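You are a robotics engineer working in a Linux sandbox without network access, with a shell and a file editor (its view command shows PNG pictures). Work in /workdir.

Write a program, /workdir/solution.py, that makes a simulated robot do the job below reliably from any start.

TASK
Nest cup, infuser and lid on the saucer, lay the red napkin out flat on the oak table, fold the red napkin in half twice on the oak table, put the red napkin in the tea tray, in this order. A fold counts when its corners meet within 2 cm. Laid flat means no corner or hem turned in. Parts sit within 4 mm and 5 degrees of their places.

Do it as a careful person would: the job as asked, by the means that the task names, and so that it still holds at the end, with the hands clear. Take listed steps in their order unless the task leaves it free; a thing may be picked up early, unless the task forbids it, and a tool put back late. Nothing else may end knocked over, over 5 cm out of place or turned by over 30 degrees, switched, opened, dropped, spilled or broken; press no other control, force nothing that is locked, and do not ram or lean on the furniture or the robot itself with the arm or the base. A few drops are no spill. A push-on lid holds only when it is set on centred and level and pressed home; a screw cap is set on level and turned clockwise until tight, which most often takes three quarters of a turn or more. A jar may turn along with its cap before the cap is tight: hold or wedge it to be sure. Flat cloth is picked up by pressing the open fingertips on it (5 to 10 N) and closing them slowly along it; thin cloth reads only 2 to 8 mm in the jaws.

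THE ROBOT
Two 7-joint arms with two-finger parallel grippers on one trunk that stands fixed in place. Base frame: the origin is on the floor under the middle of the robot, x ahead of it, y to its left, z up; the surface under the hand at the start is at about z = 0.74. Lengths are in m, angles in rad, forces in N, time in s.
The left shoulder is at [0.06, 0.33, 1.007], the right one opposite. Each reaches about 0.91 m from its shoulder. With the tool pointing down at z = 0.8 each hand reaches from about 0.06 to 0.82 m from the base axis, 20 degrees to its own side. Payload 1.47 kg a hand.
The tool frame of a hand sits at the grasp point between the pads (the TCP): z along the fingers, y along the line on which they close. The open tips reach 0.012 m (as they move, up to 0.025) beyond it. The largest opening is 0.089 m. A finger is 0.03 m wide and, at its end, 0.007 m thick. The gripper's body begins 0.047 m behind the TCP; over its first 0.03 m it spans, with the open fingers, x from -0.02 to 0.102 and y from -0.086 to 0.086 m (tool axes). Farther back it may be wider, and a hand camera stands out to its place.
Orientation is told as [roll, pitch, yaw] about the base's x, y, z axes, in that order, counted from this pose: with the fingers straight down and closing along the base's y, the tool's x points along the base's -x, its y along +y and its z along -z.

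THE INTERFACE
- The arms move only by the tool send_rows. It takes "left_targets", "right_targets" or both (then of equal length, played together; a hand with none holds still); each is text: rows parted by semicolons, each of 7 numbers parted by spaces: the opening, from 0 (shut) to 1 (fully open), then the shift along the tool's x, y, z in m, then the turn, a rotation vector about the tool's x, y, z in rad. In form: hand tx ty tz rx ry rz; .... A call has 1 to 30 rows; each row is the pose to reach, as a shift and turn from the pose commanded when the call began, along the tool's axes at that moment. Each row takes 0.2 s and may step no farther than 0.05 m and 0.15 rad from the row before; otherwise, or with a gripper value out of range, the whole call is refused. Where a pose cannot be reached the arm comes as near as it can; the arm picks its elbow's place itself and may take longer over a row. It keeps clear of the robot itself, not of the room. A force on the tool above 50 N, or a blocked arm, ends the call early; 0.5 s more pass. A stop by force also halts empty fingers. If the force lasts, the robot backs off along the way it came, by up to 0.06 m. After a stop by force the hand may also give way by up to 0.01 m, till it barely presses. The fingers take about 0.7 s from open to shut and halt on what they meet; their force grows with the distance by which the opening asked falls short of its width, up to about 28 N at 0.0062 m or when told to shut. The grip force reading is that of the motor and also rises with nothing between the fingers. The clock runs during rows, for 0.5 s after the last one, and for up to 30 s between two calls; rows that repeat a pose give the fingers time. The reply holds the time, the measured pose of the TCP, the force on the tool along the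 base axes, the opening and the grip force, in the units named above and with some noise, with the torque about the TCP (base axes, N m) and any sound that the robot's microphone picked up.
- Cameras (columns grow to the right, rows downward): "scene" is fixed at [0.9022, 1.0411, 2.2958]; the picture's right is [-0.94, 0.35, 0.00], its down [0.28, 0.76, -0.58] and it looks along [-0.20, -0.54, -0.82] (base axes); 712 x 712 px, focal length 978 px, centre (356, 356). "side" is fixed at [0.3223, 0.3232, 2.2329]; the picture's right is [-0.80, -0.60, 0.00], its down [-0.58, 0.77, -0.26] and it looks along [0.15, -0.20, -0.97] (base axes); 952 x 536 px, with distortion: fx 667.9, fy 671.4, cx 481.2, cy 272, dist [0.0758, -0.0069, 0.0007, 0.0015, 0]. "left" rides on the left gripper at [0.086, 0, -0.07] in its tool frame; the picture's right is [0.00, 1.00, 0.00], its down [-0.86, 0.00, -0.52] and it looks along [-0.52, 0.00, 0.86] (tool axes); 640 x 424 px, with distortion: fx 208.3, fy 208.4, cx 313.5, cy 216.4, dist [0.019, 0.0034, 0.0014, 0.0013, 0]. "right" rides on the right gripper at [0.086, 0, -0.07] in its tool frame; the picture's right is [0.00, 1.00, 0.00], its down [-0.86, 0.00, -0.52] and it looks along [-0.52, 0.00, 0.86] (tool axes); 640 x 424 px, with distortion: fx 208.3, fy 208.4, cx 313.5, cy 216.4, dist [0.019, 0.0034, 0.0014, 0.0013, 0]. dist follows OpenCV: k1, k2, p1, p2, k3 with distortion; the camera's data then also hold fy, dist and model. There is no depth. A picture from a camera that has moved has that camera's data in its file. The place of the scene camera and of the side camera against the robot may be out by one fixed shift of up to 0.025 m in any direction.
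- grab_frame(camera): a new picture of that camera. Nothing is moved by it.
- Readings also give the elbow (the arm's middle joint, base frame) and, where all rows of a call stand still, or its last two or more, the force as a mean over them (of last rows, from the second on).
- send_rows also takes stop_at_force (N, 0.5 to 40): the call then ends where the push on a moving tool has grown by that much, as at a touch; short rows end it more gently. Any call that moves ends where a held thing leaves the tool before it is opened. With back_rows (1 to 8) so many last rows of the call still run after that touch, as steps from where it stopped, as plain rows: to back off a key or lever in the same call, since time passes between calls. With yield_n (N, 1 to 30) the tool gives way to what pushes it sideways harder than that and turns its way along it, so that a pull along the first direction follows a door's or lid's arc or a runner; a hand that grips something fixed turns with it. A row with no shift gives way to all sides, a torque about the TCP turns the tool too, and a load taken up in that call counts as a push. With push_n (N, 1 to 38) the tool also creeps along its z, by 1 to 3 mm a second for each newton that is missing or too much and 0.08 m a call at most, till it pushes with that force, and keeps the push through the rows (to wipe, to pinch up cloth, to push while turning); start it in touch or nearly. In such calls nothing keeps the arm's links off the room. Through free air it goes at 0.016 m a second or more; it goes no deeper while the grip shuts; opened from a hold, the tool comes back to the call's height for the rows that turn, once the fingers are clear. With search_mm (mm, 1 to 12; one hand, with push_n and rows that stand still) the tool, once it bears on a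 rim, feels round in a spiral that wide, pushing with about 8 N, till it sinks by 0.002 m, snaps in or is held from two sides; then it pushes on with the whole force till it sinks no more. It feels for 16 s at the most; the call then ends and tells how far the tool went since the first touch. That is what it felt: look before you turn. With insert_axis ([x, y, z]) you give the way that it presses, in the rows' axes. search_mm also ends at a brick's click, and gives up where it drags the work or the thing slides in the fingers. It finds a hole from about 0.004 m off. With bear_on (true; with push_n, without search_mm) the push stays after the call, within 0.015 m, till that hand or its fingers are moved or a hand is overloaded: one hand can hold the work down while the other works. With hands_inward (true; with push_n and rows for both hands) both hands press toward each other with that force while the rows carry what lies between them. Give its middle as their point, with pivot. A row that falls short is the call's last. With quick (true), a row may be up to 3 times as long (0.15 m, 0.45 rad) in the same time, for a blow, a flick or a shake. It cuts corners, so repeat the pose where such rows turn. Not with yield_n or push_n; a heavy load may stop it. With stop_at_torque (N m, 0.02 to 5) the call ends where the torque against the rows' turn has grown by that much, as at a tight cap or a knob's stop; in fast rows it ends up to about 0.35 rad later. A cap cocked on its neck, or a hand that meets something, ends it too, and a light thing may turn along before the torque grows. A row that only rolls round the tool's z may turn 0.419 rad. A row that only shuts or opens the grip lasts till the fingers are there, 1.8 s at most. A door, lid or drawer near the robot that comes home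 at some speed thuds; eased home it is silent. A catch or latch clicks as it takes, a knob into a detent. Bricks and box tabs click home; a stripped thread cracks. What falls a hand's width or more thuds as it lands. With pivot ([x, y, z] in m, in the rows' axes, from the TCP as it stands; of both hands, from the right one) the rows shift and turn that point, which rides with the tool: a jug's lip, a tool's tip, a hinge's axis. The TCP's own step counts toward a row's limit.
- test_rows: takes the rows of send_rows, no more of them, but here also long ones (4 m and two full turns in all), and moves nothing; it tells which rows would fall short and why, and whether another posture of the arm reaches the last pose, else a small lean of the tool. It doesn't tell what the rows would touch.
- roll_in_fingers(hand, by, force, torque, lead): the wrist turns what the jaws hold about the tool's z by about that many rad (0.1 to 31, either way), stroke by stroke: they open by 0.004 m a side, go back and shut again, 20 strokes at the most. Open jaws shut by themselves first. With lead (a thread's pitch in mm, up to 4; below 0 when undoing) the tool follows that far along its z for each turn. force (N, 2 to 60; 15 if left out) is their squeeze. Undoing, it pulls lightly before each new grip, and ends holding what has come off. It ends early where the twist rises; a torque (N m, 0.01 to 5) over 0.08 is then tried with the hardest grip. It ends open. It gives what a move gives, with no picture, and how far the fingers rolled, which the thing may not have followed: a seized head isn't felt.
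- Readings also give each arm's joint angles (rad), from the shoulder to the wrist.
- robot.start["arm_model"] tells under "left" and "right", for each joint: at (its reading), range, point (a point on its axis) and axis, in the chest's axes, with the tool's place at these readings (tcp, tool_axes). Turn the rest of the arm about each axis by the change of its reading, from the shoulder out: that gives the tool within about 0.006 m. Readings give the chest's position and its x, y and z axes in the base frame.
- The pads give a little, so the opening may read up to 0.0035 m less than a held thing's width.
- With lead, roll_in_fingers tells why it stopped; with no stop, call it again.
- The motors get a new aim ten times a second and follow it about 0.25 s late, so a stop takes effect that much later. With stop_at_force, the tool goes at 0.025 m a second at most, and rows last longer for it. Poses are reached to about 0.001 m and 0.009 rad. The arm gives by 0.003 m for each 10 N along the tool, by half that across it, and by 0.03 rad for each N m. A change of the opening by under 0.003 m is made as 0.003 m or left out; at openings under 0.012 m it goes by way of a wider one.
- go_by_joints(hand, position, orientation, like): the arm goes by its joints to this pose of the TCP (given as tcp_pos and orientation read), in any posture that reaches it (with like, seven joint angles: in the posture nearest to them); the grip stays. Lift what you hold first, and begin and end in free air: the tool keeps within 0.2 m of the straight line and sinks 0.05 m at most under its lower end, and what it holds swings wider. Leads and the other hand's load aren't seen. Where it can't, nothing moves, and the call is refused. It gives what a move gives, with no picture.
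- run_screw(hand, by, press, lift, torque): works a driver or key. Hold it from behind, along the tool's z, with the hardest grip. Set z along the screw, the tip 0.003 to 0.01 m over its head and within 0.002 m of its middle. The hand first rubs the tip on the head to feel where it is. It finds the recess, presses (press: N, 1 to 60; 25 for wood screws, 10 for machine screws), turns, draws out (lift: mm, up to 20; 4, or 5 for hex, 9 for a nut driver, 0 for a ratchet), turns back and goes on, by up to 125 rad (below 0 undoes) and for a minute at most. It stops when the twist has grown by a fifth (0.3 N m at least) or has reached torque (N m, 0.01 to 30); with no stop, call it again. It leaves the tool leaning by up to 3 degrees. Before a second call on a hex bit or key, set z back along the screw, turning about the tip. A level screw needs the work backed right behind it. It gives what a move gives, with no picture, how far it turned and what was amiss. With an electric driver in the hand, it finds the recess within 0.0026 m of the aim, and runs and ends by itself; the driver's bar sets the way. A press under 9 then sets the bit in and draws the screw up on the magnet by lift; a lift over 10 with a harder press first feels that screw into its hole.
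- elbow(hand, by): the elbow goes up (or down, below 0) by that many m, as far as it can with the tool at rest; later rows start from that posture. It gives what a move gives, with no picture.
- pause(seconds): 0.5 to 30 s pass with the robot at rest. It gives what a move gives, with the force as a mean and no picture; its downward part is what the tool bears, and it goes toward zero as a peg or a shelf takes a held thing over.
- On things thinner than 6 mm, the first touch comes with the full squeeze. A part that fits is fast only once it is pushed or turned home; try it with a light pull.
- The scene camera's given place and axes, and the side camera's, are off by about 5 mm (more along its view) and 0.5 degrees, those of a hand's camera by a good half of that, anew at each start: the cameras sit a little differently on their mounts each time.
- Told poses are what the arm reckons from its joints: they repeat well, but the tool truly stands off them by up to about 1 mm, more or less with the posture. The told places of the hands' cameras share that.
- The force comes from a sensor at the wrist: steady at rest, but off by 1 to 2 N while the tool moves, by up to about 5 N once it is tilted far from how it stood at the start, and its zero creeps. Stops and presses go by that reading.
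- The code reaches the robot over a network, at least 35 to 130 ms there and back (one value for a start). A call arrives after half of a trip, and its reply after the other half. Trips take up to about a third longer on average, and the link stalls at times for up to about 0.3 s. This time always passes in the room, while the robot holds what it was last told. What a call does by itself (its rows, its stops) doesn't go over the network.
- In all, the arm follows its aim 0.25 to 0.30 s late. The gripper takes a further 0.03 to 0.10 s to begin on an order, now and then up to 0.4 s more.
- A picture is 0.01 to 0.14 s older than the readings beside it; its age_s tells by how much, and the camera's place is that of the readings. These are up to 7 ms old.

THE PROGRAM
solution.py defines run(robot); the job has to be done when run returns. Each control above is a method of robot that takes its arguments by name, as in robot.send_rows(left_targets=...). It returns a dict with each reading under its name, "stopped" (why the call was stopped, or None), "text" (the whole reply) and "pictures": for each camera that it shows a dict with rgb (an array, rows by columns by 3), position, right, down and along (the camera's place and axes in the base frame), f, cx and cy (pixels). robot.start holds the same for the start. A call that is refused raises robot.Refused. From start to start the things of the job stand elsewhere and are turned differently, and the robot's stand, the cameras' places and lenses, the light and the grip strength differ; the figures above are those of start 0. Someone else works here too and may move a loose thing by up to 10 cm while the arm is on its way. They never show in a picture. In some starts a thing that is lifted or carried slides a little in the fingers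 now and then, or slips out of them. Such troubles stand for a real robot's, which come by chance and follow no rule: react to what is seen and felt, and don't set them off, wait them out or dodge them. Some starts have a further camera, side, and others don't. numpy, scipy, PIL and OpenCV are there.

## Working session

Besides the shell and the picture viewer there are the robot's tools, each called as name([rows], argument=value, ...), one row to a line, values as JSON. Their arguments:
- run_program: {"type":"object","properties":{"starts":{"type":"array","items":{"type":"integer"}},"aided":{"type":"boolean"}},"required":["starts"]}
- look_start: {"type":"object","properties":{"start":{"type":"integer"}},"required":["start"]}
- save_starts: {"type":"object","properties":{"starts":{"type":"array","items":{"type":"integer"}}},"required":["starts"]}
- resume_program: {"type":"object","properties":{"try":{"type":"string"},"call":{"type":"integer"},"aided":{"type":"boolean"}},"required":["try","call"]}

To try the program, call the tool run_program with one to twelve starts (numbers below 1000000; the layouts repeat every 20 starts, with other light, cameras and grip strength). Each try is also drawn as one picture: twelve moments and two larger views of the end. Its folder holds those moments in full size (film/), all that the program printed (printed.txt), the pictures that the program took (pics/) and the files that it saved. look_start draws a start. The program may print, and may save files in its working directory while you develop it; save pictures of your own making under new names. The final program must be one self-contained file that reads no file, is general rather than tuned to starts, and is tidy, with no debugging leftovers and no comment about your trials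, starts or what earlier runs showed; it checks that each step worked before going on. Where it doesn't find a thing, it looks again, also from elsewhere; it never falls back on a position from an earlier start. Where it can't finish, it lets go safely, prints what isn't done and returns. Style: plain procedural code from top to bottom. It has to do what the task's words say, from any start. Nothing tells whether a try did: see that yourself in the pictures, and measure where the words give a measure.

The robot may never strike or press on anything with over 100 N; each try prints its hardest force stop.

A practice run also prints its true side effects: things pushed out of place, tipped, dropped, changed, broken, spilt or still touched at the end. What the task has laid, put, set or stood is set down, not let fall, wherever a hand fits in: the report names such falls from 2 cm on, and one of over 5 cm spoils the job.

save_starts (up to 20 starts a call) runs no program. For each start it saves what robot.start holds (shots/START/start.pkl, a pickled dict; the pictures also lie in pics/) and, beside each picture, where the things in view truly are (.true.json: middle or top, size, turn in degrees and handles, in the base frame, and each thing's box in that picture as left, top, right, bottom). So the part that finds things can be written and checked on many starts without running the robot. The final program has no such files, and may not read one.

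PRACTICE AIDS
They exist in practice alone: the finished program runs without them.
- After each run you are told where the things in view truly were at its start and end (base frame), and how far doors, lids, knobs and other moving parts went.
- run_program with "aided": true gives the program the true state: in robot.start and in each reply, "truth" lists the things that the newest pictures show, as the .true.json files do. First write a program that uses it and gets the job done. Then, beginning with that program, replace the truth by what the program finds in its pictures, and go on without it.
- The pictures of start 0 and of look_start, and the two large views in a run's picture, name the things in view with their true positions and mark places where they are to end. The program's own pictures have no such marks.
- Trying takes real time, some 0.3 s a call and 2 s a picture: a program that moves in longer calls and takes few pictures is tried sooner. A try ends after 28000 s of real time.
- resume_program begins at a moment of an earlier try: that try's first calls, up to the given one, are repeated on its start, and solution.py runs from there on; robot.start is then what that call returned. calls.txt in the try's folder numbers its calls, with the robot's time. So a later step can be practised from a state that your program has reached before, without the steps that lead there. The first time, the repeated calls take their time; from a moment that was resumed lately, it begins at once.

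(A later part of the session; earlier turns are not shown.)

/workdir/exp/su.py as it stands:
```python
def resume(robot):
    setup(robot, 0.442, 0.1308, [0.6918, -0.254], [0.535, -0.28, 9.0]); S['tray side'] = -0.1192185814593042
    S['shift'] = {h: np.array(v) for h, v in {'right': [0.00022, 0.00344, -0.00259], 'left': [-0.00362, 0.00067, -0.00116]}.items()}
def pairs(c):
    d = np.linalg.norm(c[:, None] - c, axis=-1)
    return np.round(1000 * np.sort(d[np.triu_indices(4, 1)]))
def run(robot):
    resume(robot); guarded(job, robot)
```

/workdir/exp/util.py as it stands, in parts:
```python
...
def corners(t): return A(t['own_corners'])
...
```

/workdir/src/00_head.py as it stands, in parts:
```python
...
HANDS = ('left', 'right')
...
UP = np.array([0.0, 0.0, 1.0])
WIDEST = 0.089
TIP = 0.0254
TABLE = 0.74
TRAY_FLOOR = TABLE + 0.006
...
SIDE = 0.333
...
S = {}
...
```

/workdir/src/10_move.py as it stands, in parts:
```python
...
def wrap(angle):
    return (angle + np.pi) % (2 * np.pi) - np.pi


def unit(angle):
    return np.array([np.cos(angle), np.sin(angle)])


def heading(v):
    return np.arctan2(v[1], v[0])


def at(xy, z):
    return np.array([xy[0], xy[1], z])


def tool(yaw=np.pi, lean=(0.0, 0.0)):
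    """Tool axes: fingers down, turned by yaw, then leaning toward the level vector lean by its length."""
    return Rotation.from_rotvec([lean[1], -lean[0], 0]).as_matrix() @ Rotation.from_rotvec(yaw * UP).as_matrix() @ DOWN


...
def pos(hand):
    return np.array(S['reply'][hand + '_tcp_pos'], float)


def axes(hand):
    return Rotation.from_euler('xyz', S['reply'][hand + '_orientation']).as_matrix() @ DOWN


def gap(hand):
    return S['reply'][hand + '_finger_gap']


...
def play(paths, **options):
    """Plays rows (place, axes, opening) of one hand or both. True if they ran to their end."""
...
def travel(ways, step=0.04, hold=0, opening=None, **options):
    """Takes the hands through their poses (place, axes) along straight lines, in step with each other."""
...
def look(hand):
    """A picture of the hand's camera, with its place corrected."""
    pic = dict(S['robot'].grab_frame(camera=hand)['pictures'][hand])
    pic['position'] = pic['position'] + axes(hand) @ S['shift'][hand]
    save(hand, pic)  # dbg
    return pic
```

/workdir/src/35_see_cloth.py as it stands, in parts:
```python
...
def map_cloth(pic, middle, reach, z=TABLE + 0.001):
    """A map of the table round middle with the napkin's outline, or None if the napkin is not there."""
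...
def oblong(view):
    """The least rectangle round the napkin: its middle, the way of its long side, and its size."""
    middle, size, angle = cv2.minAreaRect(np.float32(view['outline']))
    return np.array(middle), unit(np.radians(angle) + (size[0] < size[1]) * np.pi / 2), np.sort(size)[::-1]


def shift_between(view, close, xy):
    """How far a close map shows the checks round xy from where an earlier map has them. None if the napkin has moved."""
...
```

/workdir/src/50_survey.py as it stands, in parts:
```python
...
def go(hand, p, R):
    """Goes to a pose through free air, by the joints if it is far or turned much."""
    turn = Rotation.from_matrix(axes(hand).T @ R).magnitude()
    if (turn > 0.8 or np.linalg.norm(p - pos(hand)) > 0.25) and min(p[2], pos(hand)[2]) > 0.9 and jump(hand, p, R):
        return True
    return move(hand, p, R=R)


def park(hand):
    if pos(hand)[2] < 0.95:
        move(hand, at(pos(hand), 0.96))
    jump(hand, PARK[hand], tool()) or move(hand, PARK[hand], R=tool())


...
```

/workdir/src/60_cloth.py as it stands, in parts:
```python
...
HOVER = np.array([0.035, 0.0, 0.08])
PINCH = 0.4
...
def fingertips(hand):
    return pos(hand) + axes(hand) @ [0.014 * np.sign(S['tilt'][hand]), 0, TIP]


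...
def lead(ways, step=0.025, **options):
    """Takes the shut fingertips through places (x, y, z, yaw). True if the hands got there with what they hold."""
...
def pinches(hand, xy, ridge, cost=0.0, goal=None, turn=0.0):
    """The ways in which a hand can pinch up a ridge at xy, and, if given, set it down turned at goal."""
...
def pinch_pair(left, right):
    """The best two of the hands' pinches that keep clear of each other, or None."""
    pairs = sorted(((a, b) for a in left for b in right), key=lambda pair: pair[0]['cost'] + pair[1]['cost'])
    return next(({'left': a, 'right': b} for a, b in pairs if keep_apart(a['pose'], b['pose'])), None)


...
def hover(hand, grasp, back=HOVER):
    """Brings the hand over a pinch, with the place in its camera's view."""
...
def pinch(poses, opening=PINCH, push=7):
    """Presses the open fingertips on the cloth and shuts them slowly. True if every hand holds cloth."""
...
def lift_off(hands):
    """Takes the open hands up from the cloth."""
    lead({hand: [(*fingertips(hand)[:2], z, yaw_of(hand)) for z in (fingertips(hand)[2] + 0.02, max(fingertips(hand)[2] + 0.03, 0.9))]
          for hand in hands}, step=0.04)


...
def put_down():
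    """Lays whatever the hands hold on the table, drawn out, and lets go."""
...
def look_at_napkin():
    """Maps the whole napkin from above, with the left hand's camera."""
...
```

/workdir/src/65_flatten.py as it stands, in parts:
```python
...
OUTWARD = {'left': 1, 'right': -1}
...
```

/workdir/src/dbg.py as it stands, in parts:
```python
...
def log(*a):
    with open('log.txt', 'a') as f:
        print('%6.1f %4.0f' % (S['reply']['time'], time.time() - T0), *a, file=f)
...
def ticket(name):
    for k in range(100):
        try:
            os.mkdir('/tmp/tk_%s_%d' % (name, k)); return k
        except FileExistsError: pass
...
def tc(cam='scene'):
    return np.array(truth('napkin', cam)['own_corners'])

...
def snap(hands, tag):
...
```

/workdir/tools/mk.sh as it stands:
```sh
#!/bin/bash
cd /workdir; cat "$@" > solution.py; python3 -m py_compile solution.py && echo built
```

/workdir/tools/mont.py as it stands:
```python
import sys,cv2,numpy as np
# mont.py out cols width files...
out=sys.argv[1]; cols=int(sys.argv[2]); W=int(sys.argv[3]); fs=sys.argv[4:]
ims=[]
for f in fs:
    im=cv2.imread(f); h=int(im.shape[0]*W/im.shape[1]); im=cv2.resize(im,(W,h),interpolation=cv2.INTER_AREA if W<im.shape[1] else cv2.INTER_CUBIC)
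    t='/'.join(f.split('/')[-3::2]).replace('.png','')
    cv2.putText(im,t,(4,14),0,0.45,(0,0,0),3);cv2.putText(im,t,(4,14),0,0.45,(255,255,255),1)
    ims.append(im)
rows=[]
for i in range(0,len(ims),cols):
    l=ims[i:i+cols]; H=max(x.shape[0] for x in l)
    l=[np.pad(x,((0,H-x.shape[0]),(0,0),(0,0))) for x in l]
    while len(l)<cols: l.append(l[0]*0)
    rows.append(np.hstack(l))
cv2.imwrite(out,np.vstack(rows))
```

```bash
cd /workdir; cat src/70_fold.py src/90_run.py src/dbg.py; echo ------; cat exp/su16.py; echo ------; cat exp/k15.py; echo ------; cat exp/k5.py; echo -----; cat exp/n2.py; cat exp/t1.py
```

```text
# ---------------------------------------------------------------- folding the napkin and putting it away

WIDE_PINCH = 0.85


def pinch_flat(view, grasps, opening):
    """Pinches the mapped napkin, after a close look that it is still there. True if every hand holds it."""
    aims = {}
    for hand, grasp in grasps.items():
        shift = shift_between(view, map_cloth(look(hand), grasp['xy'], 0.2), grasp['xy']) if hover(hand, grasp, HOVER * UP) else None
        if shift is None:
            return False
        aims[hand] = (grasp['pose'][0] + at(shift, 0), grasp['pose'][1])
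    S['held'] = {hand: dict(grasp, opening=opening) for hand, grasp in grasps.items()}
    S['released'] = []
    return pinch(aims, opening)


def lay_double(grasps, ys, turn):
    """Lifts the napkin so that both halves hang down, and draws them together over the table's edge."""
    yaws = {hand: grasp['yaw'] + turn for hand, grasp in grasps.items()}
    places = lambda *steps: {hand: [(x, ys[hand], z, yaws[hand]) for x, z in steps] for hand in grasps}
    for hand in grasps:
        S['held'][hand]['flap'] = np.sign(tool(yaws[hand])[0, 1])
    if (lead({hand: [(*fingertips(hand)[:2], 0.92, grasp['yaw'])] for hand, grasp in grasps.items()})
            and lead(places((0.19, 0.93)), hold=2) and lead(places((0.19, 0.85), (0.28, 0.825), (0.44, 0.776)))):
        lead(places((0.44, TABLE + 0.006), (0.47, TABLE + 0.005)), step=0.008)
    S['napkin'] = np.array([0.42, np.mean(list(ys.values()))])


def first_fold(view, corners):
    """Folds the flat napkin between the middles of its left and right hems."""
    ends = {'left': corners[[2, 3]].mean(0), 'right': corners[[0, 1]].mean(0)}
    across = unit(heading(ends['left'] - ends['right']))
    grasps = pinch_pair(*(pinches(hand, ends[hand] - OUTWARD[hand] * 0.015 * across, across) for hand in HANDS))
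    if grasps and pinch_flat(view, grasps, PINCH):
        lay_double(grasps, {hand: S['lane'] + OUTWARD[hand] * 0.151 for hand in HANDS}, np.pi / 2 - heading(across))
    put_down()


def second_fold(view):
    """Folds the strip across its middle, with a pinch wide enough for both layers."""
    middle, along, _ = oblong(view)
    ridge = along[::-1] * [-1, 1]
    y = max(S['tray side'] + 0.13, 0.0)
    ways = [dict(way, turn=turn, cost=way['cost'] + 0.1 * abs(turn))
            for turn in wrap(np.pi / 2 - heading(ridge) + np.array([0, np.pi]))
            for way in pinches('left', middle, ridge, 0.0, np.array([0.47, y]), turn)]
    grasp = min(ways, key=lambda way: way['cost'], default=None)
    if grasp and pinch_flat(view, {'left': grasp}, WIDE_PINCH):
        lay_double({'left': grasp}, {'left': y}, grasp['turn'])
    put_down()


def carry_to_tray(view):
    """Lifts the folded napkin by all four layers at its last fold and lays it in the free part of the tray."""
    middle, along, size = oblong(view)
    outward = max((unit(heading(along) + k * np.pi / 2) for k in range(4)), key=lambda way: way[0])
    inset = S.get('inset', 0.042)
    spot = middle + (size[0 if abs(outward @ along) > 0.7 else 1] / 2 - inset) * outward
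    free = -S['tray way'] * np.sign((S['stack'] - S['tray']) @ S['tray way'])
    ways = []
    for hand in HANDS:
        for way in (unit(heading(free) + k * np.pi / 2) for k in range(4)):
            for place in (S['tray'] + d * free for d in (0.07, 0.04, 0.10)):
                turn = wrap(heading(way) - heading(outward))
                ways += [dict(grasp, hand=hand, way=way, place=place, turn=turn)
                         for grasp in pinches(hand, spot, outward[::-1] * [-1, 1], 0.05 * abs(turn), place + 0.02 * way, turn)]
    grasp = min(ways, key=lambda way: way['cost'])
    hand, way, place, yaw = grasp['hand'], grasp['way'], grasp['place'], grasp['yaw'] + grasp['turn']
    log('   carry', hand, way, place, round(grasp['cost'], 2), grasp['yaw'], grasp['tilt'], grasp['turn'])  # dbg
    park('left' if hand == 'right' else 'right')
    grasp['flap'] = np.sign(outward @ grasp['pose'][1][:2, 1])
    places = lambda *steps: {hand: [(*(place + s * way), TRAY_FLOOR + z, yaw) for s, z in steps]}
    if pinch_flat(view, {hand: grasp}, S.get('op', WIDE_PINCH)):
        snap([hand], 'pinch')  # dbg
        if lead({hand: [(*spot, 1.0, grasp['yaw'])]}) and lead(places((-0.11, 0.25), (-0.11, 0.13)), hold=2):
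            log('hang', pairs(tc()))  # dbg
            if lead(places((-0.10, 0.10), (-0.06, 0.075), (-0.01, 0.036))):
                lead(places((-0.01, 0.008), (0.015, 0.007)), step=0.008)
        S['napkin'] = place
    put_down()
# ---------------------------------------------------------------- the job

def begin(robot):
    S.update(robot=robot, reply=robot.start, opening={}, shift={}, tilt={}, held={}, released=[], tried=[], unturned=False)
    for hand in HANDS:
        S['opening'][hand] = min(1.0, gap(hand) / WIDEST)
        S['shift'][hand] = np.zeros(3)
        S['tilt'][hand] = 0.0

import time, pickle
T0 = time.time()
np.set_printoptions(precision=4, suppress=True, linewidth=220)
def log(*a):
    with open('log.txt', 'a') as f:
        print('%6.1f %4.0f' % (S['reply']['time'], time.time() - T0), *a, file=f)
def save(hand, pic):
    S['n'] = S.get('n', 0) + 1
    with open('shots.txt', 'a') as f:
        print(S['n'], hand, S['reply']['time'], *S['shift'][hand], file=f)
def truth(name, cam='scene'):
    for t in S['robot'].grab_frame(camera=cam).get('truth', []):
        if name in t['name'] and 'centre' in t: return t
def true_log(name, cam, tag=''):
    if 'truth' not in S['robot'].start: return
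    t = truth(name, cam)
    if t: log('   TRUE', tag, name, {k: v for k, v in t.items() if k in ('centre', 'tilt', 'foot_top_z', 'own_corners', 'lies_open', 'top_z')})
    return t

def show(v, text=''):
    t = true_log('napkin', 'scene')
    im = np.uint8(np.clip(v['top'] - 8, 0, 255))[::-1, ::-1].copy(); n = im.shape[0]
    P = lambda p: (int(round(n - 1 - (p[1] - v['corner'][1]) / RES)), int(round(n - 1 - (p[0] - v['corner'][0]) / RES)))
    for p in v['outline'][::3]: im[P(p)[1], P(p)[0]] = (0, 0, 255)
    for p in (t['own_corners'] if t else ()): cv2.circle(im, P(p), 6, (0, 255, 255), 2)
    for k in v.get('tips', ()):
        cv2.line(im, P(k['at']), P(k['at'] + 0.02 * k['in']), (0, 255, 0) if k['match'] > 0.75 else (255, 0, 255) if 'known' in k else (0, 0, 0), 2)
        q = P(k['at'] - 0.018 * k['in']); cv2.putText(im, '%d' % (k['match'] * 100), (q[0] - 12, q[1] + 5), 0, 0.6, (0, 0, 0), 2)
    c = P((v['outline'].min(0) + v['outline'].max(0)) / 2); h = 220
    im = np.pad(im, ((h, h), (h, h), (0, 0)))[c[1]:c[1] + 2 * h, c[0]:c[0] + 2 * h].copy()
    S['v'] = S.get('v', 0) + 1
    cv2.putText(im, '%d t%.0f A%.2f %s %s' % (S['v'], S['reply']['time'], v['area'] / SIDE ** 2, t and t['lies_open'], text), (3, 432), 0, 0.7, (255, 255, 255), 2)
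    cv2.imwrite('v%02d.jpg' % S['v'], im[:, :, ::-1])
import os
def ticket(name):
    for k in range(100):
        try:
            os.mkdir('/tmp/tk_%s_%d' % (name, k)); return k
        except FileExistsError: pass
def setup(robot, edge=0.54, lane=0.25, stack=(0.49, -0.45), tray=(0.481, -0.357, 23)):
    begin(robot); S.update(edge=edge, lane=lane, stack=np.array(stack), tray=np.array(tray[:2])); S['tray way'] = unit(np.radians(tray[2]))
    for h in HANDS:
        if gap(h) < 0.012: S['opening'][h] = 0.0
def tc(cam='scene'):
    return np.array(truth('napkin', cam)['own_corners'])

import traceback
def guarded(f, *a):
    try:
        return f(*a)
    except Failed as e:
        print('FAILED', e); log('FAILED', e)
    except Exception as e:
        print('CRASH', repr(e)[:100]); log(traceback.format_exc())

FILM = []
def snap(hands, tag):
    if not S.get('snap'): return
    for hand in hands:
        pic = S['robot'].grab_frame(camera=hand)['pictures'][hand]
        u, v = project(pic, (pos(hand) + axes(hand) @ [0.014, 0, TIP])[None])[0][0].astype(int)
        im = pic['rgb'][v - 60:v + 35, u - 70:u + 70, ::-1].copy()
        cv2.putText(im, '%s %s %.0f' % (hand[0], tag, S['reply']['time']), (2, 10), 0, 0.35, (255, 255, 255), 1)
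        FILM.append(im); cv2.imwrite('f%03d_%s.png' % (len(FILM), tag), im)
------
def resume(robot):
    setup(robot, 0.542, 0.347, [0.529, 0.049], [0.487, -0.103, 75.0]); S['tray side'] = 0.1525
    S['shift'] = {h: np.array(v) for h, v in SH.items()}
def pairs(c):
    d = np.linalg.norm(c[:, None] - c, axis=-1)
    return np.round(1000 * np.sort(d[np.triu_indices(4, 1)]))
def run(robot):
    resume(robot); guarded(job, robot)
SH = {'right': [-0.00189, -0.00084, 0.00044], 'left': [0.00115, 0.00199, -1e-05]}
------
def shot(hand, tag):
    pic = S['robot'].grab_frame(camera=hand)['pictures'][hand]
    u, v = project(pic, (pos(hand) + axes(hand) @ [0.014, 0, TIP])[None])[0][0].astype(int)
    im = pic['rgb'][max(v - 70, 0):v + 50, u - 90:u + 90, ::-1].copy()
    FILM.append(im); cv2.imwrite('f%03d_%s.png' % (len(FILM), tag), im)
middle, along = np.array([0.4816, 0.2811 - 0.0025]), np.array([0.9386, 0.345])
across = along[::-1] * [-1, 1]
def note(tag, hands=HANDS):
    c = tc()[[3, 0, 1, 2]] - at(middle, TABLE)
    for h in hands: shot(h, tag)
    log('RES', tag, gap('left'), gap('right'), 'along', np.round(c[:, :2] @ along * 1000), 'side', np.round(c[:, :2] @ across * 1000), 'z', np.round(c[:, 2] * 1000), pairs(c)[-1])
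def job(robot):
    op, outside, roll, dl, dr, push = TRIALS[ticket(NAME)]
    end = middle - 0.1685 * along
    poses = {}
    spots = {'left': end + (0.0842 - dl) * across, 'right': end - (0.0842 - dr) * across}
    yaws = {hand: heading(-OUTWARD[hand] * across) for hand in HANDS}
    for hand in HANDS:
        R = tool(yaws[hand], along * roll)
        poses[hand] = at(spots[hand] + along * (op * WIDEST / 2 - outside), TABLE + 0.002) - R @ [0, 0, TIP], R
    travel({hand: [(p + 0.06 * UP, R)] for hand, (p, R) in poses.items()}, opening=op)
    note('start')
    pinch(poses, op, push); note('pinch')
    depth = op * WIDEST - outside
    places = lambda *steps: {hand: [(*(spots[hand] + s * along), TABLE + z, yaws[hand]) for s, z in steps] for hand in HANDS}
    lead(places((0.045, 0.04))); note('up')
    r = 0.1685 - depth
    arc = [(0.1685 + (r - 0.004) * np.sin(a), 0.012 + (r - 0.02) * np.cos(a)) for a in np.radians([-30, 0, 25, 45, 65, 80])]
    lead(places(*arc[:3]), step=0.02); note('top', HANDS[:1])
    lead(places(*arc[3:]), step=0.015); note('low', HANDS[:1])
    lead(places((0.337 - depth, 0.008)), step=0.008); note('down', HANDS[:1])
    play({hand: [(pos(hand) + at(along, 0) * g * WIDEST / 2, axes(hand), g) for g in np.linspace(0.08, 0.55, 7)] for hand in HANDS}); note('open')
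    lift_off(HANDS); note('end', ())
    S['napkin'] = middle + 0.08 * along
    look_at_napkin()
NAME = 'k15a'
TRIALS = [(0.5, 0.006, 0.04, 0.017, 0.03, 7)]
------
def fold1(view, corners, variant):
    ends = {'left': corners[[2, 3]].mean(0), 'right': corners[[0, 1]].mean(0)}
    across = unit(heading(ends['left'] - ends['right']))
    grasps = pinch_pair(*([w for w in pinches(hand, ends[hand] - OUTWARD[hand] * 0.015 * across, across) if np.sin(w['yaw']) < 0] for hand in HANDS))
    log([(g['yaw'], g['tilt']) for g in grasps.values()])
    assert pinch_flat(view, grasps, PINCH)
    yr = S['tray side'] + 0.04
    def places(*steps):
        return {hand: [(*(np.array([x, yr + dy]) + (hand == 'left') * 0.302 * unit(np.radians(90 - a))), z, -np.pi / 2 - np.radians(a)) for x, dy, a, z in steps] for hand in HANDS}
    for hand in HANDS: S['held'][hand]['flap'] = np.sign(tool(-np.pi / 2)[0, 1])
    lead({hand: [(*fingertips(hand)[:2], 0.92, grasp['yaw'])] for hand, grasp in grasps.items()})
    if variant == 2:
        lead(places((0.19, 0, 0, 0.93)), hold=2)
        lead(places((0.19, 0, 0, 0.85), (0.27, 0, 5, 0.83), (0.33, 0.02, 25, 0.81), (0.35, 0.035, 50, 0.79), (0.352, 0.035, 75, 0.776)))
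        log(pairs(tc()))
        lead(places((0.352, 0.03, 75, 0.746), (0.36, 0.0, 75, 0.745)), step=0.008)
    put_down()
def job(robot):
    S['napkin'] = np.array([0.47, 0.34])
    view = look_at_napkin()
    fold1(view, flat_corners(view), 2)
    S['napkin'] = np.array([0.47, 0.3])
    view = look_at_napkin(); c = tc(); log(oblong(view), pairs(c), c.ravel())
-----
def job(robot):
    begin(robot)
    S['rounds'] = 8
    survey()
    S['stack'] = find_in_tray('saucer')
    choose_lane()
    log('lane', S['lane'], S['tray side'], S['edge'], S['stack'], S['tray'], np.degrees(heading(S['tray way'])))
    lay_flat(); log('FLAT')
def run(robot):
    guarded(job, robot)
def run(robot):
    begin(robot)
    try:
        survey()
        nest_tea()
    except Failed as e:
        print('FAILED', e)
```

```bash
cd /workdir; cat src/25_survey.py src/30_see_tea.py src/55_tea.py; cat tools/b.sh tools/lg.sh tools/vs.py tools/su.py; ls runs | tail -5
```

```text
# ---------------------------------------------------------------- seeing the table and the tray

def find_tray(pic):
    """The tray, a dark rectangle on the light table: its middle, its long direction and how well it shows."""
    res, corner = 0.005, np.array([0.10, -0.85])
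    top = topview(pic, corner, (190, 250), res, TRAY_FLOOR + 0.01)[..., 0].astype(np.float32)
    seen = cv2.erode(np.uint8(top > 0), np.ones((7, 7)))
    light = cv2.GaussianBlur(np.log(top + 10), (0, 0), 1.2)
    rise = [cv2.Sobel(light, cv2.CV_32F, *order) / 8 * seen for order in ((0, 1), (1, 0))]
    i, j = np.mgrid[-56:57, -56:57] * res
    best = (0.0, None, 0.0)
    for angle in np.radians(np.arange(0, 180, 1.5)):
        score = 0
        for way, (length, width) in ((unit(angle), TRAY_SIZE), (unit(angle + np.pi / 2), TRAY_SIZE[::-1])):
            u, v = i * way[0] + j * way[1], j * way[0] - i * way[1]
            k = np.sign(u) * np.exp(-0.5 * ((np.abs(u) - length / 2) / 0.004) ** 2) * (np.abs(v) < width / 2 - 0.015)
            slope = np.tanh((rise[0] * way[0] + rise[1] * way[1]) / 0.12)
            score = score + cv2.filter2D(np.float32(slope), -1, np.float32(k / np.abs(k).sum() / 2))
        if score.max() > best[0]:
            best = (score.max(), corner + res * np.array(np.unravel_index(score.argmax(), score.shape)), angle)
    return best[1], best[2], best[0]


def find_left_edge(pic):
    """y of the table's left edge: the first change of colour that runs all along the table. None if there is none."""
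    res, corner = 0.002, np.array([0.42, 0.24])
    top = cv2.GaussianBlur(topview(pic, corner, (180, 230), res, TABLE).astype(np.float32), (0, 0), 1)
    change = np.abs(top[:, 4:] - top[:, :-4]).sum(-1) / (top[:, :-4].sum(-1) + 30)
    line = np.percentile(change, 40, axis=0)
    if line.max() < 0.10:
        return None
    first = np.argmax(line > 0.10)
    return corner[1] + res * (first + line[first:first + 4].argmax() + 2)

# ---------------------------------------------------------------- seeing the tea things

# For each round thing: its circles as (radius, height over its foot).
CIRCLES = {
    'saucer': [(0.055, 0.012), (0.023, 0.012)],
    'cup': [(0.0282, 0.075), (0.024, 0.075)],
    'infuser': [(0.0282, 0.063), (0.0218, 0.063)],
    'lid': [(0.0287, 0.011), (0.008, 0.031)],
}


def edge_field(top, res):
    """Direction of the edges in a top view, as a doubled angle of length up to 1."""
    smooth = cv2.GaussianBlur(top.astype(np.float32), (0, 0), 0.8)
    g = cv2.Sobel(smooth, cv2.CV_32F, 0, 1) / 8 + 1j * cv2.Sobel(smooth, cv2.CV_32F, 1, 0) / 8
    floor = 0.02 * (smooth.sum(-1) / 3 + 30) * (res / 0.001) ** 0.5
    return (g * g).sum(-1) / ((np.abs(g) ** 2).sum(-1) + 3 * floor ** 2)


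def spread(image, radius, res, width, turns=0):
    """Mean of an image over a ring round each pixel, weighted by the ring's direction if turns is 2."""
    n = int((radius + 2 * width) / res) + 1
    i, j = np.mgrid[-n:n + 1, -n:n + 1] * res
    w = np.exp(-0.5 * ((np.hypot(i, j) - radius) / width) ** 2)
    k = w * np.exp(1j * turns * np.arctan2(j, i)) / w.sum()
    out = cv2.filter2D(np.float32(image.real), -1, np.float32(k.real))
    return out + cv2.filter2D(np.float32(image.imag), -1, np.float32(k.imag)) if turns else out


def find_round(pic, name, around, reach, foot, res):
    """Middle (x, y) of a tea thing that stands at the height foot, and how well it shows (0 to 1)."""
    n = int(2 * (reach + 0.07) / res) + 1
    corner = np.asarray(around[:2]) - (n - 1) / 2 * res
    score = np.zeros((n, n), np.float32)
    for (radius, height), share in zip(CIRCLES[name], (0.7, 0.3) if name in ('saucer', 'lid') else (0.5, 0.5)):
        top = topview(pic, corner, (n, n), res, foot + height)
        score += share * spread(edge_field(top, res), radius, res, max(0.0007, 0.6 * res), 2)
    top = topview(pic, corner, (n, n), res, foot + CIRCLES[name][0][1]).astype(np.float32) + 4
    green = (top[..., 1] - top[..., 0]) / (top[..., 1] + top[..., 0])
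    blue = top[..., 2] / top.max(-1)
    light = top.sum(-1) / 3
    ring = lambda image, radius: spread(image, radius, res, 0.002)
    if name == 'saucer':
        fits = (ring(blue, 0.042) > 0.6) & (ring(light, 0.042) > 1.25 * ring(light, 0.064))
    elif name == 'infuser':
        fits = (ring(blue, 0.022) > 0.66) & (ring(green, 0.022) < 0.025)
    else:
        hollow = ring(light, 0.018) < 0.8 * ring(light, 0.0265)
        fits = (ring(green, 0.022) > 0.02) & (hollow if name == 'cup' else ~hollow)
    i, j = np.mgrid[:n, :n] - (n - 1) / 2
    best = np.where(fits & (np.hypot(i, j) * res <= reach), score, 0)
    i, j = np.unravel_index(best.argmax(), best.shape)
    if best[i, j] <= 0:
        return np.asarray(around[:2], float), 0.0
    near = np.maximum(score[i - 2:i + 3, j - 2:j + 3] - 0.8 * score[i, j], 0)
    shift = (np.mgrid[-2:3, -2:3] * near).sum((1, 2)) / near.sum()
    return corner + (np.array([i, j]) + shift) * res, float(score[i, j])


FINGERTIP = np.array([0.0142, 0.0482, 0.0115])


def camera_shift(pic, p, R):
    """How far a hand's camera sits off its told place (tool axes), from the open fingertips over the bare table."""
    tips = [p + R @ (FINGERTIP * [1, side, 1]) for side in (-1, 1)]
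    grey = pic['rgb'][..., 0].astype(np.float32)
    seen = []
    for u, v in project(pic, tips)[0].round().astype(int):
        patch = cv2.resize(grey[v - 25:v + 26, u - 35:u + 36], None, fx=5, fy=5, interpolation=cv2.INTER_CUBIC)
        dark = patch < (np.percentile(patch, 5) + np.median(patch[:25])) / 2
        _, label = cv2.connectedComponents(np.uint8(dark))
        if not label[-1].any():
            return None
        dark = label == np.bincount(label[-1][label[-1] > 0]).argmax()
        row = np.argmax(dark.sum(1) > 25)
        if row < 10 or row > 200 or not 45 < dark[row + 15].sum() < 115:
            return None
        seen.append([u - 35 + (np.nonzero(dark[row + 15])[0].mean() + 0.5) / 5 - 0.5, v - 25 + row / 5 - 0.5])
    miss = lambda t: (project(dict(pic, position=pic['position'] + R @ t), tips)[0] - seen).ravel()
    fit = least_squares(miss, np.zeros(3), x_scale=0.001)
    return fit.x if np.abs(fit.fun).max() < 1.5 and np.linalg.norm(fit.x) < 0.015 else None
# ---------------------------------------------------------------- nesting the tea things

HEIGHT = {'saucer': 0.012, 'cup': 0.075, 'infuser': 0.063, 'lid': 0.031}
NESTED_FOOT = {'saucer': TRAY_FLOOR, 'cup': 0.7497, 'infuser': 0.7726, 'lid': 0.8287}
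# For each thing: the width that is gripped, the opening to come with, and the fingertips' height over its foot.
GRASP = {'cup': (0.057, 0.9, 0.050), 'infuser': (0.057, 0.9, 0.054), 'lid': (0.017, 0.5, 0.021)}


def find_in_tray(name):
    """Looks over the tray, from one place after another, till the thing shows standing. Its middle, or None."""
    for view in TRAY_VIEWS:
        go('right', np.array(view), tool())
        pic = look('right')
        S['places'] = {other: find_round(pic, other, S['tray'], 0.36, TRAY_FLOOR, 0.002) for other in HEIGHT}
        log('find', name, S['places'][name])  # dbg
        if S['places'][name][1] > 0.45:
            return S['places'][name][0]


def find_near(pic, name, xy, foot, reach):
    """A thing's middle from close by, or None."""
    xy, score = find_round(pic, name, xy, reach, foot, 0.0015)
    if score > 0.3:
        xy, score = find_round(pic, name, xy, 0.005, foot, 0.0006)
    log('   near', name, xy, '%.2f' % score)  # dbg
    return xy if score > 0.3 else None


def free_yaw(name, xy):
    """The hand's turn that leaves the open fingers the most room."""
    others = [p for other, (p, score) in S['places'].items()
              if other not in (name, 'saucer') and score > 0.45 and np.linalg.norm(p - xy) > 0.04]

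    def merit(yaw):
        fingers = [xy + side * 0.045 * unit(yaw + np.pi / 2) for side in (-1, 1)]
        room = min([np.linalg.norm(f - p) for f in fingers for p in others] + [0.08])
        return room - 0.005 * abs(yaw - np.pi)

    return max(np.pi + np.linspace(-1.4, 1.4, 15), key=merit)


def pick(name, xy, foot):
    """Grips a tea thing from above and lifts it a little. True if it is in the hand."""
    width, opening, tips = GRASP[name]
    yaw = free_yaw(name, xy)
    R, z = tool(yaw), foot + tips + tip_reach(width / WIDEST)
    hover = max(foot + HEIGHT[name], TRAY_FLOOR + HEIGHT['cup']) + 0.05
    go('right', at(xy, max(hover, 0.93)), R)
    move('right', at(xy + 0.02 * unit(yaw), hover), opening=opening)
    for _ in range(4):
        seen = find_near(look('right'), name, xy, foot, 0.13)
        if seen is None:
            return False
        moved, xy = np.linalg.norm(seen - xy), seen
        if moved < 0.012:
            break
        move('right', at(xy + 0.02 * unit(yaw), hover))
    move('right', at(xy, hover), at(xy, foot + HEIGHT[name] + 0.04))
    clear = move('right', at(xy, z), step=0.005, stop_at_force=4)
    seen = find_near(look('right'), name, xy, foot, 0.03) if clear else None
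    if seen is None or np.linalg.norm(seen - xy) > 0.008:
        move('right', at(xy, hover))
        return False
    if np.linalg.norm(seen - xy) > 0.001:
        move('right', at(seen, z))
    touch = width / WIDEST
    grip(['right'], touch + 0.1, touch + 0.04, touch - 0.02, 0.0)
    log('gripped', name, gap('right'))  # dbg
    if abs(gap('right') - width) < 0.007 and move('right', pos('right') + 0.02 * UP, step=0.01):
        return True
    grip(['right'], opening)
    move('right', at(pos('right'), hover))
    return False


def find_held(pic, name, foot):
    """Where the held thing's foot is, counted from the TCP, or None."""
    xy = find_near(pic, name, pos('right'), foot, 0.015)
    if xy is None:
        return None
    ray = (xy - pic['position'][:2]) / (foot + CIRCLES[name][0][1] - pic['position'][2])
    tries = [(*find_round(pic, name, xy + ray * dz, 0.002, foot + dz, 0.0006), dz) for dz in np.arange(-0.012, 0.0041, 0.001)]
    xy, score, dz = max(tries, key=lambda t: t[1])
    log('   held', name, (xy - pos('right')[:2]) * 1000, 'dz %.0f' % (dz * 1000), '%.2f' % score)  # dbg
    return at(xy, foot + dz) - pos('right')


def set_on(name, base, correction):
    """Sets the held thing on its base and lets go. False if it left the hand before."""
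    width, opening, tips = GRASP[name]
    held = -(tips + tip_reach(width / WIDEST)) * UP
    rim = NESTED_FOOT[base] + HEIGHT[base]
    back = -axes('right')[:2, 0] * 0.055
    carry = max(rim, TRAY_FLOOR + HEIGHT['cup']) + 0.015 - held[2]
    for _ in range(4):
        move('right', at(pos('right'), carry), at(S['stack'] + back, carry), at(S['stack'] + back, rim + 0.03 - held[2]), step=0.025)
        if gap('right') < width - 0.007:
            return False
        pic = look('right')
        seen = find_near(pic, base, S['stack'], NESTED_FOOT[base], 0.13)
        if seen is None:
            move('right', at(S['stack'] + back, carry + 0.08))
            seen = find_near(look('right'), base, S['stack'], NESTED_FOOT[base], 0.13)
        if seen is None:
            continue
        moved, S['stack'] = np.linalg.norm(seen - S['stack']), seen
        if moved > 0.012:
            continue
        seen = find_held(pic, name, (pos('right') + held)[2])
        held = held if seen is None else seen
        aim = S['stack'] + correction
        move('right', at(aim, rim + 0.03) - held, at(aim, rim + 0.006) - held, step=0.015)
        move('right', at(aim, NESTED_FOOT[name] - 0.012) - held, step=0.004, stop_at_force=4)
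        high = (pos('right') + held)[2] - NESTED_FOOT[name]
        log('down', name, 'high %.4f' % high, S['reply']['right_wrist_force'], gap('right'))  # dbg
        if gap('right') < width - 0.007:
            return False
        if high < 0.006:
            touch = width / WIDEST
            grip(['right'], touch - 0.02, touch + 0.04, touch + 0.1, opening)
            move('right', pos('right') + 0.05 * UP, step=0.015)
            return True
    raise Failed('the %s does not go on the %s' % (name, base))


def nest(name, base):
    """Puts one tea thing on another, and looks from above whether it sits centred."""
    xy, foot, correction = find_in_tray(name), TRAY_FLOOR, np.zeros(2)
    for _ in range(7):
        if xy is None:
            raise Failed('the %s is not found standing' % name)
        if pick(name, xy, foot):
            set_on(name, base, correction)
        move('right', at(pos('right'), 0.93), at(S['stack'] - axes('right')[:2, 0] * 0.06, 0.93), opening=1.0)
        xy, foot = find_near(look('right'), name, S['stack'], NESTED_FOOT[name], 0.012), NESTED_FOOT[name]
        true_log(name, 'right')  # dbg
        if xy is None:
            xy, foot = find_in_tray(name), TRAY_FLOOR
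        elif np.linalg.norm(xy - S['stack']) > 0.0022:
            correction = correction + 0.7 * (S['stack'] - xy)
        else:
            return
    raise Failed('the %s does not sit centred on the %s' % (name, base))


def nest_tea():
    S['stack'] = find_in_tray('saucer')
    if S['stack'] is None:
        raise Failed('the saucer is not found')
    nest('cup', 'saucer')
    nest('infuser', 'cup')
    nest('lid', 'infuser')
    park('right')

#!/bin/bash
# build: all of src plus the given experiment files
cd /workdir; tools/mk.sh src/[0-9]*.py src/dbg.py "$@"
#!/bin/bash
# lg.sh RUN [exclude-regex] : compact logs
cd /workdir; for d in $(ls -d runs/$1_start* | sort -t t -k3 -n); do echo "== ${d##*_}"; grep -vE "TRUE|shift (left|right)|tray|find |${2:-zzzz}" $d/log.txt | sed -E 's/stopped in row [0-9]+ //; s/np.float64//g; s/array//g; s/ +/ /g; s/[()]//g' | cut -c1-${3:-130}; done
# sheet of the napkin views of a run: vs.py RUN size cols [first [starts...]]
import sys,glob,cv2,numpy as np
run,size,cols=sys.argv[1],int(sys.argv[2]),int(sys.argv[3]); first=int(sys.argv[4]) if len(sys.argv)>4 else 0
ds=sorted(glob.glob('/workdir/runs/%s_start*'%run),key=lambda d:int(d.split('start')[-1]))
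if len(sys.argv)>5: ds=[d for d in ds if d.split('start')[-1] in sys.argv[5:]]
rows=[]
for d in ds:
    fs=sorted(glob.glob(d+'/v*.jpg'))[first:]
    if len(ds)>1: fs=fs[:cols]
    ims=[cv2.resize(cv2.imread(f),(size,size),interpolation=cv2.INTER_AREA) for f in fs]
    if not ims: continue
    cv2.putText(ims[0],d.split('/')[-1],(2,12),0,0.45,(255,255,255),1)
    while len(ims)%cols: ims.append(ims[0]*0)
    rows+=[np.hstack(ims[i:i+cols]) for i in range(0,len(ims),cols)]
cv2.imwrite('/workdir/view/m.png',np.vstack(rows))
# su.py RUN : writes exp/su.py with the survey results of that run
import sys,re,numpy as np
d='/workdir/runs/'+sys.argv[1]
l=[x for x in open(d+'/log.txt') if ' lane ' in x][0].split('lane')[1]
v=[float(x) for x in re.findall(r'-?\d+\.?\d*',l)]
sh={}
for x in open(d+'/shots.txt'):
    x=x.split(); sh[x[1]]=[round(float(k),5) for k in x[3:6]]
open('/workdir/exp/su.py','w').write('''def resume(robot):
    setup(robot, %r, %r, %r, %r); S['tray side'] = %r
    S['shift'] = {h: np.array(v) for h, v in %r.items()}
def pairs(c):
    d = np.linalg.norm(c[:, None] - c, axis=-1)
    return np.round(1000 * np.sort(d[np.triu_indices(4, 1)]))
def run(robot):
    resume(robot); guarded(job, robot)
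''' % (v[2], round(v[0],4), v[3:5], v[5:8], v[1], sh))
094_start16
095_start16
096_start16
097_start16
098_start16
```

```bash
cd /workdir; cp src/70_fold.py exp/old70_fold.py; cat > src/70_fold.py <<'EOF'

# ---------------------------------------------------------------- folding the napkin and putting it away

WIDE_PINCH = 0.85
SCOOP = 0.5
SCOOP_OUTSIDE = 0.006
SCOOP_INSET = {'left': 0.017, 'right': 0.03}
# The right hand's x and y, the turn (degrees) and the height on the way that lays the doubled napkin lengthwise.
CURVE = [(0.19, 0, 0, 0.93), (0.19, 0, 0, 0.85), (0.27, 0, 5, 0.83), (0.33, 0.02, 25, 0.81), (0.35, 0.035, 50, 0.79),
         (0.352, 0.035, 75, 0.776), (0.352, 0.03, 75, 0.746), (0.36, 0, 75, 0.745)]


def pinch_flat(view, grasps, opening):
    """Pinches the mapped napkin, after a close look that it is still there. True if every hand holds it."""
    aims = {}
    for hand, grasp in grasps.items():
        shift = shift_between(view, map_cloth(look(hand), grasp['xy'], 0.2), grasp['xy']) if hover(hand, grasp, HOVER * UP) else None
        if shift is None:
            return False
        aims[hand] = (grasp['pose'][0] + at(shift, 0), grasp['pose'][1])
    S['held'] = {hand: dict(grasp, opening=opening) for hand, grasp in grasps.items()}
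    S['released'] = []
    return pinch(aims, opening)


def first_fold(view, corners):
    """Lifts the flat napkin by the middles of two hems, so that its halves hang together, and lays it down double."""
    ends = {'left': corners[[2, 3]].mean(0), 'right': corners[[0, 1]].mean(0)}
    across = unit(heading(ends['left'] - ends['right']))
    grasps = pinch_pair(*([way for way in pinches(hand, ends[hand] - OUTWARD[hand] * 0.015 * across, across) if np.sin(way['yaw']) < 0]
                          for hand in HANDS))
    side = min(max(S['tray side'] + 0.07, 0.07), S['edge'] - 0.335)
    places = lambda steps: {hand: [(*(np.array([x, side + y]) + span * unit(np.radians(90 - turn))), z, np.radians(-90 - turn))
                                   for x, y, turn, z in steps] for hand, span in zip(HANDS, (0.302, 0))}
    if grasps and pinch_flat(view, grasps, PINCH):
        for hand in HANDS:
            S['held'][hand]['flap'] = 1
        if (lead({hand: [(*fingertips(hand)[:2], 0.92, grasp['yaw'])] for hand, grasp in grasps.items()})
                and lead(places(CURVE[:1]), hold=2) and lead(places(CURVE[1:-2]))):
            lead(places(CURVE[-2:]), step=0.008)
        S['napkin'] = np.array([0.48, side + 0.09])
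    put_down()


def end_corner(view, xy, outs):
    """Where two edges of the outline meet near xy, or None. outs are the ways that these edges face."""
    if view is None:
        return None
    local = (view['outline'] - xy) @ np.transpose(outs)
    local = local[np.abs(local).max(1) < 0.07]
    if len(local) < 40:
        return None
    tip = local[local.sum(1).argmax()]
    edges = [local[(np.abs(local[:, k] - tip[k]) < 0.015) & (np.abs(tip[1 - k] - 0.02 - local[:, 1 - k]) < 0.014), k] for k in (0, 1)]
    if min(map(len, edges)) > 10:
        return xy + np.array([np.median(edge) for edge in edges]) @ outs


def second_fold(view):
    """Scoops up both layers at the strip's near end with both hands and turns them over onto its far end."""
    middle, along, size = oblong(view)
    along = along * np.sign(along[0])
    across = along[::-1] * [-1, 1]
    corner = lambda hand, end: middle + end * size[0] / 2 * along + OUTWARD[hand] * size[1] / 2 * across
    find = lambda hand, end, seen: end_corner(seen, corner(hand, end), [end * along, OUTWARD[hand] * across])
    yaws = {hand: heading(-OUTWARD[hand] * across) for hand in HANDS}
    turned = {hand: tool(yaws[hand], 0.04 * along) for hand in HANDS}
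    depth = SCOOP * WIDEST - SCOOP_OUTSIDE
    spot = lambda hand, xy: xy - OUTWARD[hand] * SCOOP_INSET[hand] * across + (depth - SCOOP * WIDEST / 2) * along
    S['tilt'] = {hand: 0.0 for hand in HANDS}
    S['frame'] = middle, along, across  # dbg
    for hand in HANDS:
        go(hand, at(spot(hand, corner(hand, -1)) + OUTWARD[hand] * 0.06 * across, 0.93), turned[hand])
    travel({hand: [(at(spot(hand, corner(hand, -1)), TABLE + 0.105), turned[hand])] for hand in HANDS}, opening=SCOOP)
    near = {}
    for hand in HANDS:
        close = map_cloth(look(hand), corner(hand, -1), 0.2)
        near[hand] = find(hand, -1, close)
        if near[hand] is None or shift_between(view, close, spot(hand, near[hand])) is None:
            return
    note('start', near)  # dbg
    if not pinch({hand: (at(spot(hand, near[hand]), TABLE + 0.002) - turned[hand] @ [0, 0, TIP], turned[hand]) for hand in HANDS}, SCOOP):
        return put_down()
    note('pinch')  # dbg
    starts = {hand: fingertips(hand)[:2] for hand in HANDS}
    radius = SIDE / 2 - depth
    arc = lambda angle: (radius + (radius - 0.004) * np.sin(angle), 0.012 + (radius - 0.02) * np.cos(angle))
    places = lambda steps: {hand: [(*(starts[hand] + s * along), TABLE + z, yaws[hand]) for s, z in steps] for hand in HANDS}
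    if not lead(places([(0.025, 0.04), arc(-0.5), arc(0.0), arc(0.35)]), step=0.02):
        return put_down()
    far = {hand: find(hand, 1, map_cloth(look(hand), corner(hand, 1), 0.14)) for hand in HANDS}
    note('top', far)  # dbg
    far = {hand: corner(hand, 1) - 0.02 * along if far[hand] is None else far[hand] for hand in HANDS}
    turn = wrap(heading(far['left'] - far['right']) - heading(near['left'] - near['right']))
    along, across = unit(heading(along) + turn), unit(heading(across) + turn)
    goal = far['left'] - SCOOP_INSET['left'] * across - S.get('short', 0.045) * along
    span = starts['right'] - starts['left']
    goals = {'left': goal, 'right': goal + np.linalg.norm(span) * unit(heading(span) + turn)}
    places = lambda steps: {hand: [(*(goals[hand] + (s - 2 * radius) * along), TABLE + z, yaws[hand] + turn) for s, z in steps] for hand in HANDS}
    if lead(places([arc(0.8), arc(1.1), arc(1.4)]), step=0.015) and lead(places([(2 * radius, 0.008)]), step=0.008):
        note('down')  # dbg
        play({hand: [(pos(hand) + at(along, 0) * g * WIDEST / 2, axes(hand), g) for g in np.linspace(0.08, 0.55, 7)] for hand in HANDS})
        note('open')  # dbg
        if S.get('iron'):
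            travel({hand: [(pos(hand) + at(along, 0) * 0.045, axes(hand))] for hand in HANDS}, step=0.008)
            note('iron')  # dbg
        lift_off(HANDS)
        note('end')  # dbg
    S['napkin'], S['fold way'] = goal - 0.04 * along - 0.07 * across, -along
    put_down()


def carry_to_tray(view):
    """Lifts the folded napkin by all four layers at its last fold and lays it in the free part of the tray."""
    middle, along, size = oblong(view)
    outward = max((unit(heading(along) + k * np.pi / 2) for k in range(4)), key=lambda way: way @ S['fold way'])
    inset = S.get('inset', 0.042)
    spot = middle + (size[0 if abs(outward @ along) > 0.7 else 1] / 2 - inset) * outward
    free = -S['tray way'] * np.sign((S['stack'] - S['tray']) @ S['tray way'])
    ways = []
    for hand in HANDS:
        for way in (unit(heading(free) + k * np.pi / 2) for k in range(4)):
            for place in (S['tray'] + d * free for d in (0.07, 0.04, 0.10)):
                turn = wrap(heading(way) - heading(outward))
                ways += [dict(grasp, hand=hand, way=way, place=place, turn=turn)
                         for grasp in pinches(hand, spot, outward[::-1] * [-1, 1], 0.05 * abs(turn), place + 0.02 * way, turn)]
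    grasp = min(ways, key=lambda way: way['cost'])
    hand, way, place, yaw = grasp['hand'], grasp['way'], grasp['place'], grasp['yaw'] + grasp['turn']
    log('   carry', hand, way, place, round(grasp['cost'], 2), grasp['yaw'], grasp['tilt'], grasp['turn'])  # dbg
    park('left' if hand == 'right' else 'right')
    grasp['flap'] = np.sign(outward @ grasp['pose'][1][:2, 1])
    places = lambda *steps: {hand: [(*(place + s * way), TRAY_FLOOR + z, yaw) for s, z in steps]}
    if pinch_flat(view, {hand: grasp}, S.get('op', WIDE_PINCH)):
        snap([hand], 'pinch')  # dbg
        if lead({hand: [(*spot, 1.0, grasp['yaw'])]}) and lead(places((-0.11, 0.25), (-0.11, 0.13)), hold=2):
            log('hang', pairs(tc()))  # dbg
            if lead(places((-0.10, 0.10), (-0.06, 0.075), (-0.01, 0.036))):
                lead(places((-0.01, 0.008), (0.015, 0.007)), step=0.008)
        S['napkin'] = place
    put_down()
EOF
cat >> src/dbg.py <<'EOF'

def pairs(c):
    d = np.linalg.norm(c[:, None] - c, axis=-1)
    return np.round(1000 * np.sort(d[np.triu_indices(4, 1)]))
def note(tag, seen=None):
    if 'truth' not in S['robot'].start: return
    middle, along, across = S['frame']
    loc = lambda p: np.round(1000 * (np.asarray(p)[..., :2] - middle) @ np.array([along, across]).T).astype(int)
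    c = tc()
    if tag == 'start': S['order'] = np.argsort(c[:, :2] @ along + np.sign((c[:, :2] - middle) @ along) * 10 + c[:, 2] * 20)
    c = c[S['order']]
    log('RES', tag, 'a', loc(c)[:, 0], 's', loc(c)[:, 1], 'z', np.round(1000 * (c[:, 2] - TABLE)).astype(int), 'max', int(pairs(c)[-1]),
        *([None if seen[h] is None else loc(seen[h]) for h in HANDS] if seen else ['tip', loc(fingertips('left')), gap('left'), gap('right')]))
EOF
python - <<'EOF'
import re
for f in ('exp/su16.py','exp/su.py','tools/su.py'):
    s=open(f).read()
    s=re.sub(r"def pairs\(c\):\n.*\n.*\n","",s)
    open(f,'w').write(s)
EOF
cat > exp/k16.py <<'EOF'
def job(robot):
    S['snap'] = True
    S['iron'] = ticket('k16a') % 2
    S['napkin'] = np.array([0.48, 0.28])
    view = look_at_napkin()
    second_fold(view)
    view = look_at_napkin(); log(oblong(view))
EOF
python -c "
import numpy as np
from scipy.spatial.transform import Rotation
DOWN=np.diag([-1,1,-1.]);R=Rotation.from_rotvec([0,0,-np.pi/2]).as_matrix()@DOWN;print(R[0,1])"
tools/b.sh exp/su16.py exp/k16.py; grep -n "" runs/073_start16/calls.txt | sed -n '118,126p' | cut -c1-100
```

```text
1.0
built
118:118 202.1 s send_rows
119:119 205.2 s go_by_joints
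120:120 207.3 s go_by_joints
121:121 207.4 s grab_frame
122:122 207.6 s grab_frame
123:123 207.7 s grab_frame
```

resume_program(try="073_start16", call=123)

```text
start 16: the program ran to its end; ended at 253 s after 23 calls; force stops 0; side effects: none; picture: runs/099_start16/film.png
truly, at the start (base frame, m): green cup middle [0.439, -0.069, 0.783], turned 75.0 degrees; steel infuser middle [0.545, -0.098, 0.777], turned 75.0 degrees; green lid middle [0.466, -0.18, 0.761], turned 75.0 degrees; red napkin middle [0.625, 0.385, 0.756], its own corners [[0.659, 0.438, 0.74], [0.722, 0.393, 0.747], [0.698, 0.253, 0.741], [0.494, 0.433, 0.741]], 34% lying open; oak table top [0.624, -0.085, 0.74], turned 90.0 degrees; tea tray top [0.487, -0.103, 0.746], turned -105.0 degrees; tea tray middle [0.487, -0.103, 0.751], turned -105.0 degrees; saucer middle [0.529, 0.049, 0.752], turned 75.0 degrees
truly, at the end (base frame, m): green cup middle [0.439, -0.069, 0.783], turned 75.0 degrees; steel infuser middle [0.545, -0.098, 0.777], turned 75.0 degrees; green lid middle [0.466, -0.18, 0.761], turned 75.0 degrees; red napkin middle [0.542, 0.315, 0.744], its own corners [[0.583, 0.417, 0.741], [0.524, 0.379, 0.745], [0.521, 0.385, 0.756], [0.578, 0.416, 0.741]], 24% lying open; oak table top [0.624, -0.085, 0.74], turned 90.0 degrees; tea tray top [0.487, -0.103, 0.746], turned -105.0 degrees; saucer middle [0.529, 0.049, 0.752], turned 75.0 degrees; tea tray middle [0.487, -0.103, 0.751], turned -105.0 degrees
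```

resume_program(try="073_start16", call=123)

```text
start 16: the program ran to its end; ended at 259 s after 24 calls; force stops 0; side effects: none; picture: runs/100_start16/film.png
truly, at the start (base frame, m): green cup middle [0.439, -0.069, 0.783], turned 75.0 degrees; steel infuser middle [0.545, -0.098, 0.777], turned 75.0 degrees; green lid middle [0.466, -0.18, 0.761], turned 75.0 degrees; red napkin middle [0.625, 0.385, 0.756], its own corners [[0.659, 0.438, 0.74], [0.722, 0.393, 0.747], [0.698, 0.253, 0.741], [0.494, 0.433, 0.741]], 34% lying open; oak table top [0.624, -0.085, 0.74], turned 90.0 degrees; tea tray top [0.487, -0.103, 0.746], turned -105.0 degrees; tea tray middle [0.487, -0.103, 0.751], turned -105.0 degrees; saucer middle [0.529, 0.049, 0.752], turned 75.0 degrees
truly, at the end (base frame, m): green cup middle [0.439, -0.069, 0.783], turned 75.0 degrees; steel infuser middle [0.545, -0.098, 0.777], turned 75.0 degrees; green lid middle [0.466, -0.18, 0.761], turned 75.0 degrees; red napkin middle [0.555, 0.305, 0.743], its own corners [[0.596, 0.415, 0.741], [0.547, 0.255, 0.745], [0.598, 0.411, 0.742], [0.592, 0.415, 0.742]], 26% lying open; oak table top [0.624, -0.085, 0.74], turned 90.0 degrees; tea tray top [0.487, -0.103, 0.746], turned -105.0 degrees; saucer middle [0.529, 0.049, 0.752], turned 75.0 degrees; tea tray middle [0.487, -0.103, 0.751], turned -105.0 degrees
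```

```bash
cd /workdir; tools/lg.sh 099 zzz 170; tools/lg.sh 100 zzz 170
```

```text
== start16
 217.9 12 shift [-0. -5.] likeness 0.96 overlap 0.97
 217.9 13 shift [-0. -1.] likeness 0.92 overlap 0.98
 231.9 69 pinched [0.0023, 0.0047]
 252.5 144 [0.5432, 0.3146], [-0.3967, 0.918 ], [0.1737, 0.1558]
== start16
 217.9 11 shift [-0. -5.] likeness 0.96 overlap 0.97
 217.9 11 shift [-0. -1.] likeness 0.92 overlap 0.98
 237.0 95 pinched [0.0016, 0.0047]
 248.7 154 stop: out of reach {'left': [0.5946, 0.3927, 0.7733], 'right': [0.6219, 0.2744, 0.7761]}
 259.3 167 [0.5552, 0.3086], [-0.4444, 0.8958], [0.1727, 0.1717]
```

```bash
cd /workdir; python tools/mont.py view/m.png 4 330 runs/099_start16/v0*.jpg runs/100_start16/v0*.jpg; ls runs/099_start16 runs/099_start16/pics; cat runs/099_start16/calls.txt | tail -24 | cut -c1-80
```

```text
runs/099_start16:
calls.txt
film
film.png
log.txt
pics
printed.txt
shots.txt
solution.py
v01.jpg
v02.jpg

runs/099_start16/pics:
153_scene.json
153_scene.png
156_left.json
156_left.png
160_left.json
160_left.png
161_right.json
161_right.png
169_left.json
169_left.png
170_right.json
170_right.png
179_left.json
179_left.png
123 207.7 s grab_frame
124 209.4 s go_by_joints
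125 210.2 s send_rows
126 210.3 s grab_frame
127 213.2 s go_by_joints
128 216.7 s go_by_joints
129 217.9 s send_rows
130 218.0 s grab_frame
131 218.2 s grab_frame
132 219.8 s send_rows
133 222.0 s send_rows
134 230.7 s send_rows
135 231.9 s send_rows
136 235.8 s send_rows
137 235.9 s grab_frame
138 236.0 s grab_frame
139 239.1 s send_rows
140 240.6 s send_rows
141 242.6 s send_rows
142 244.6 s send_rows
143 246.4 s send_rows
144 249.7 s go_by_joints
145 252.5 s go_by_joints
146 252.6 s grab_frame
```

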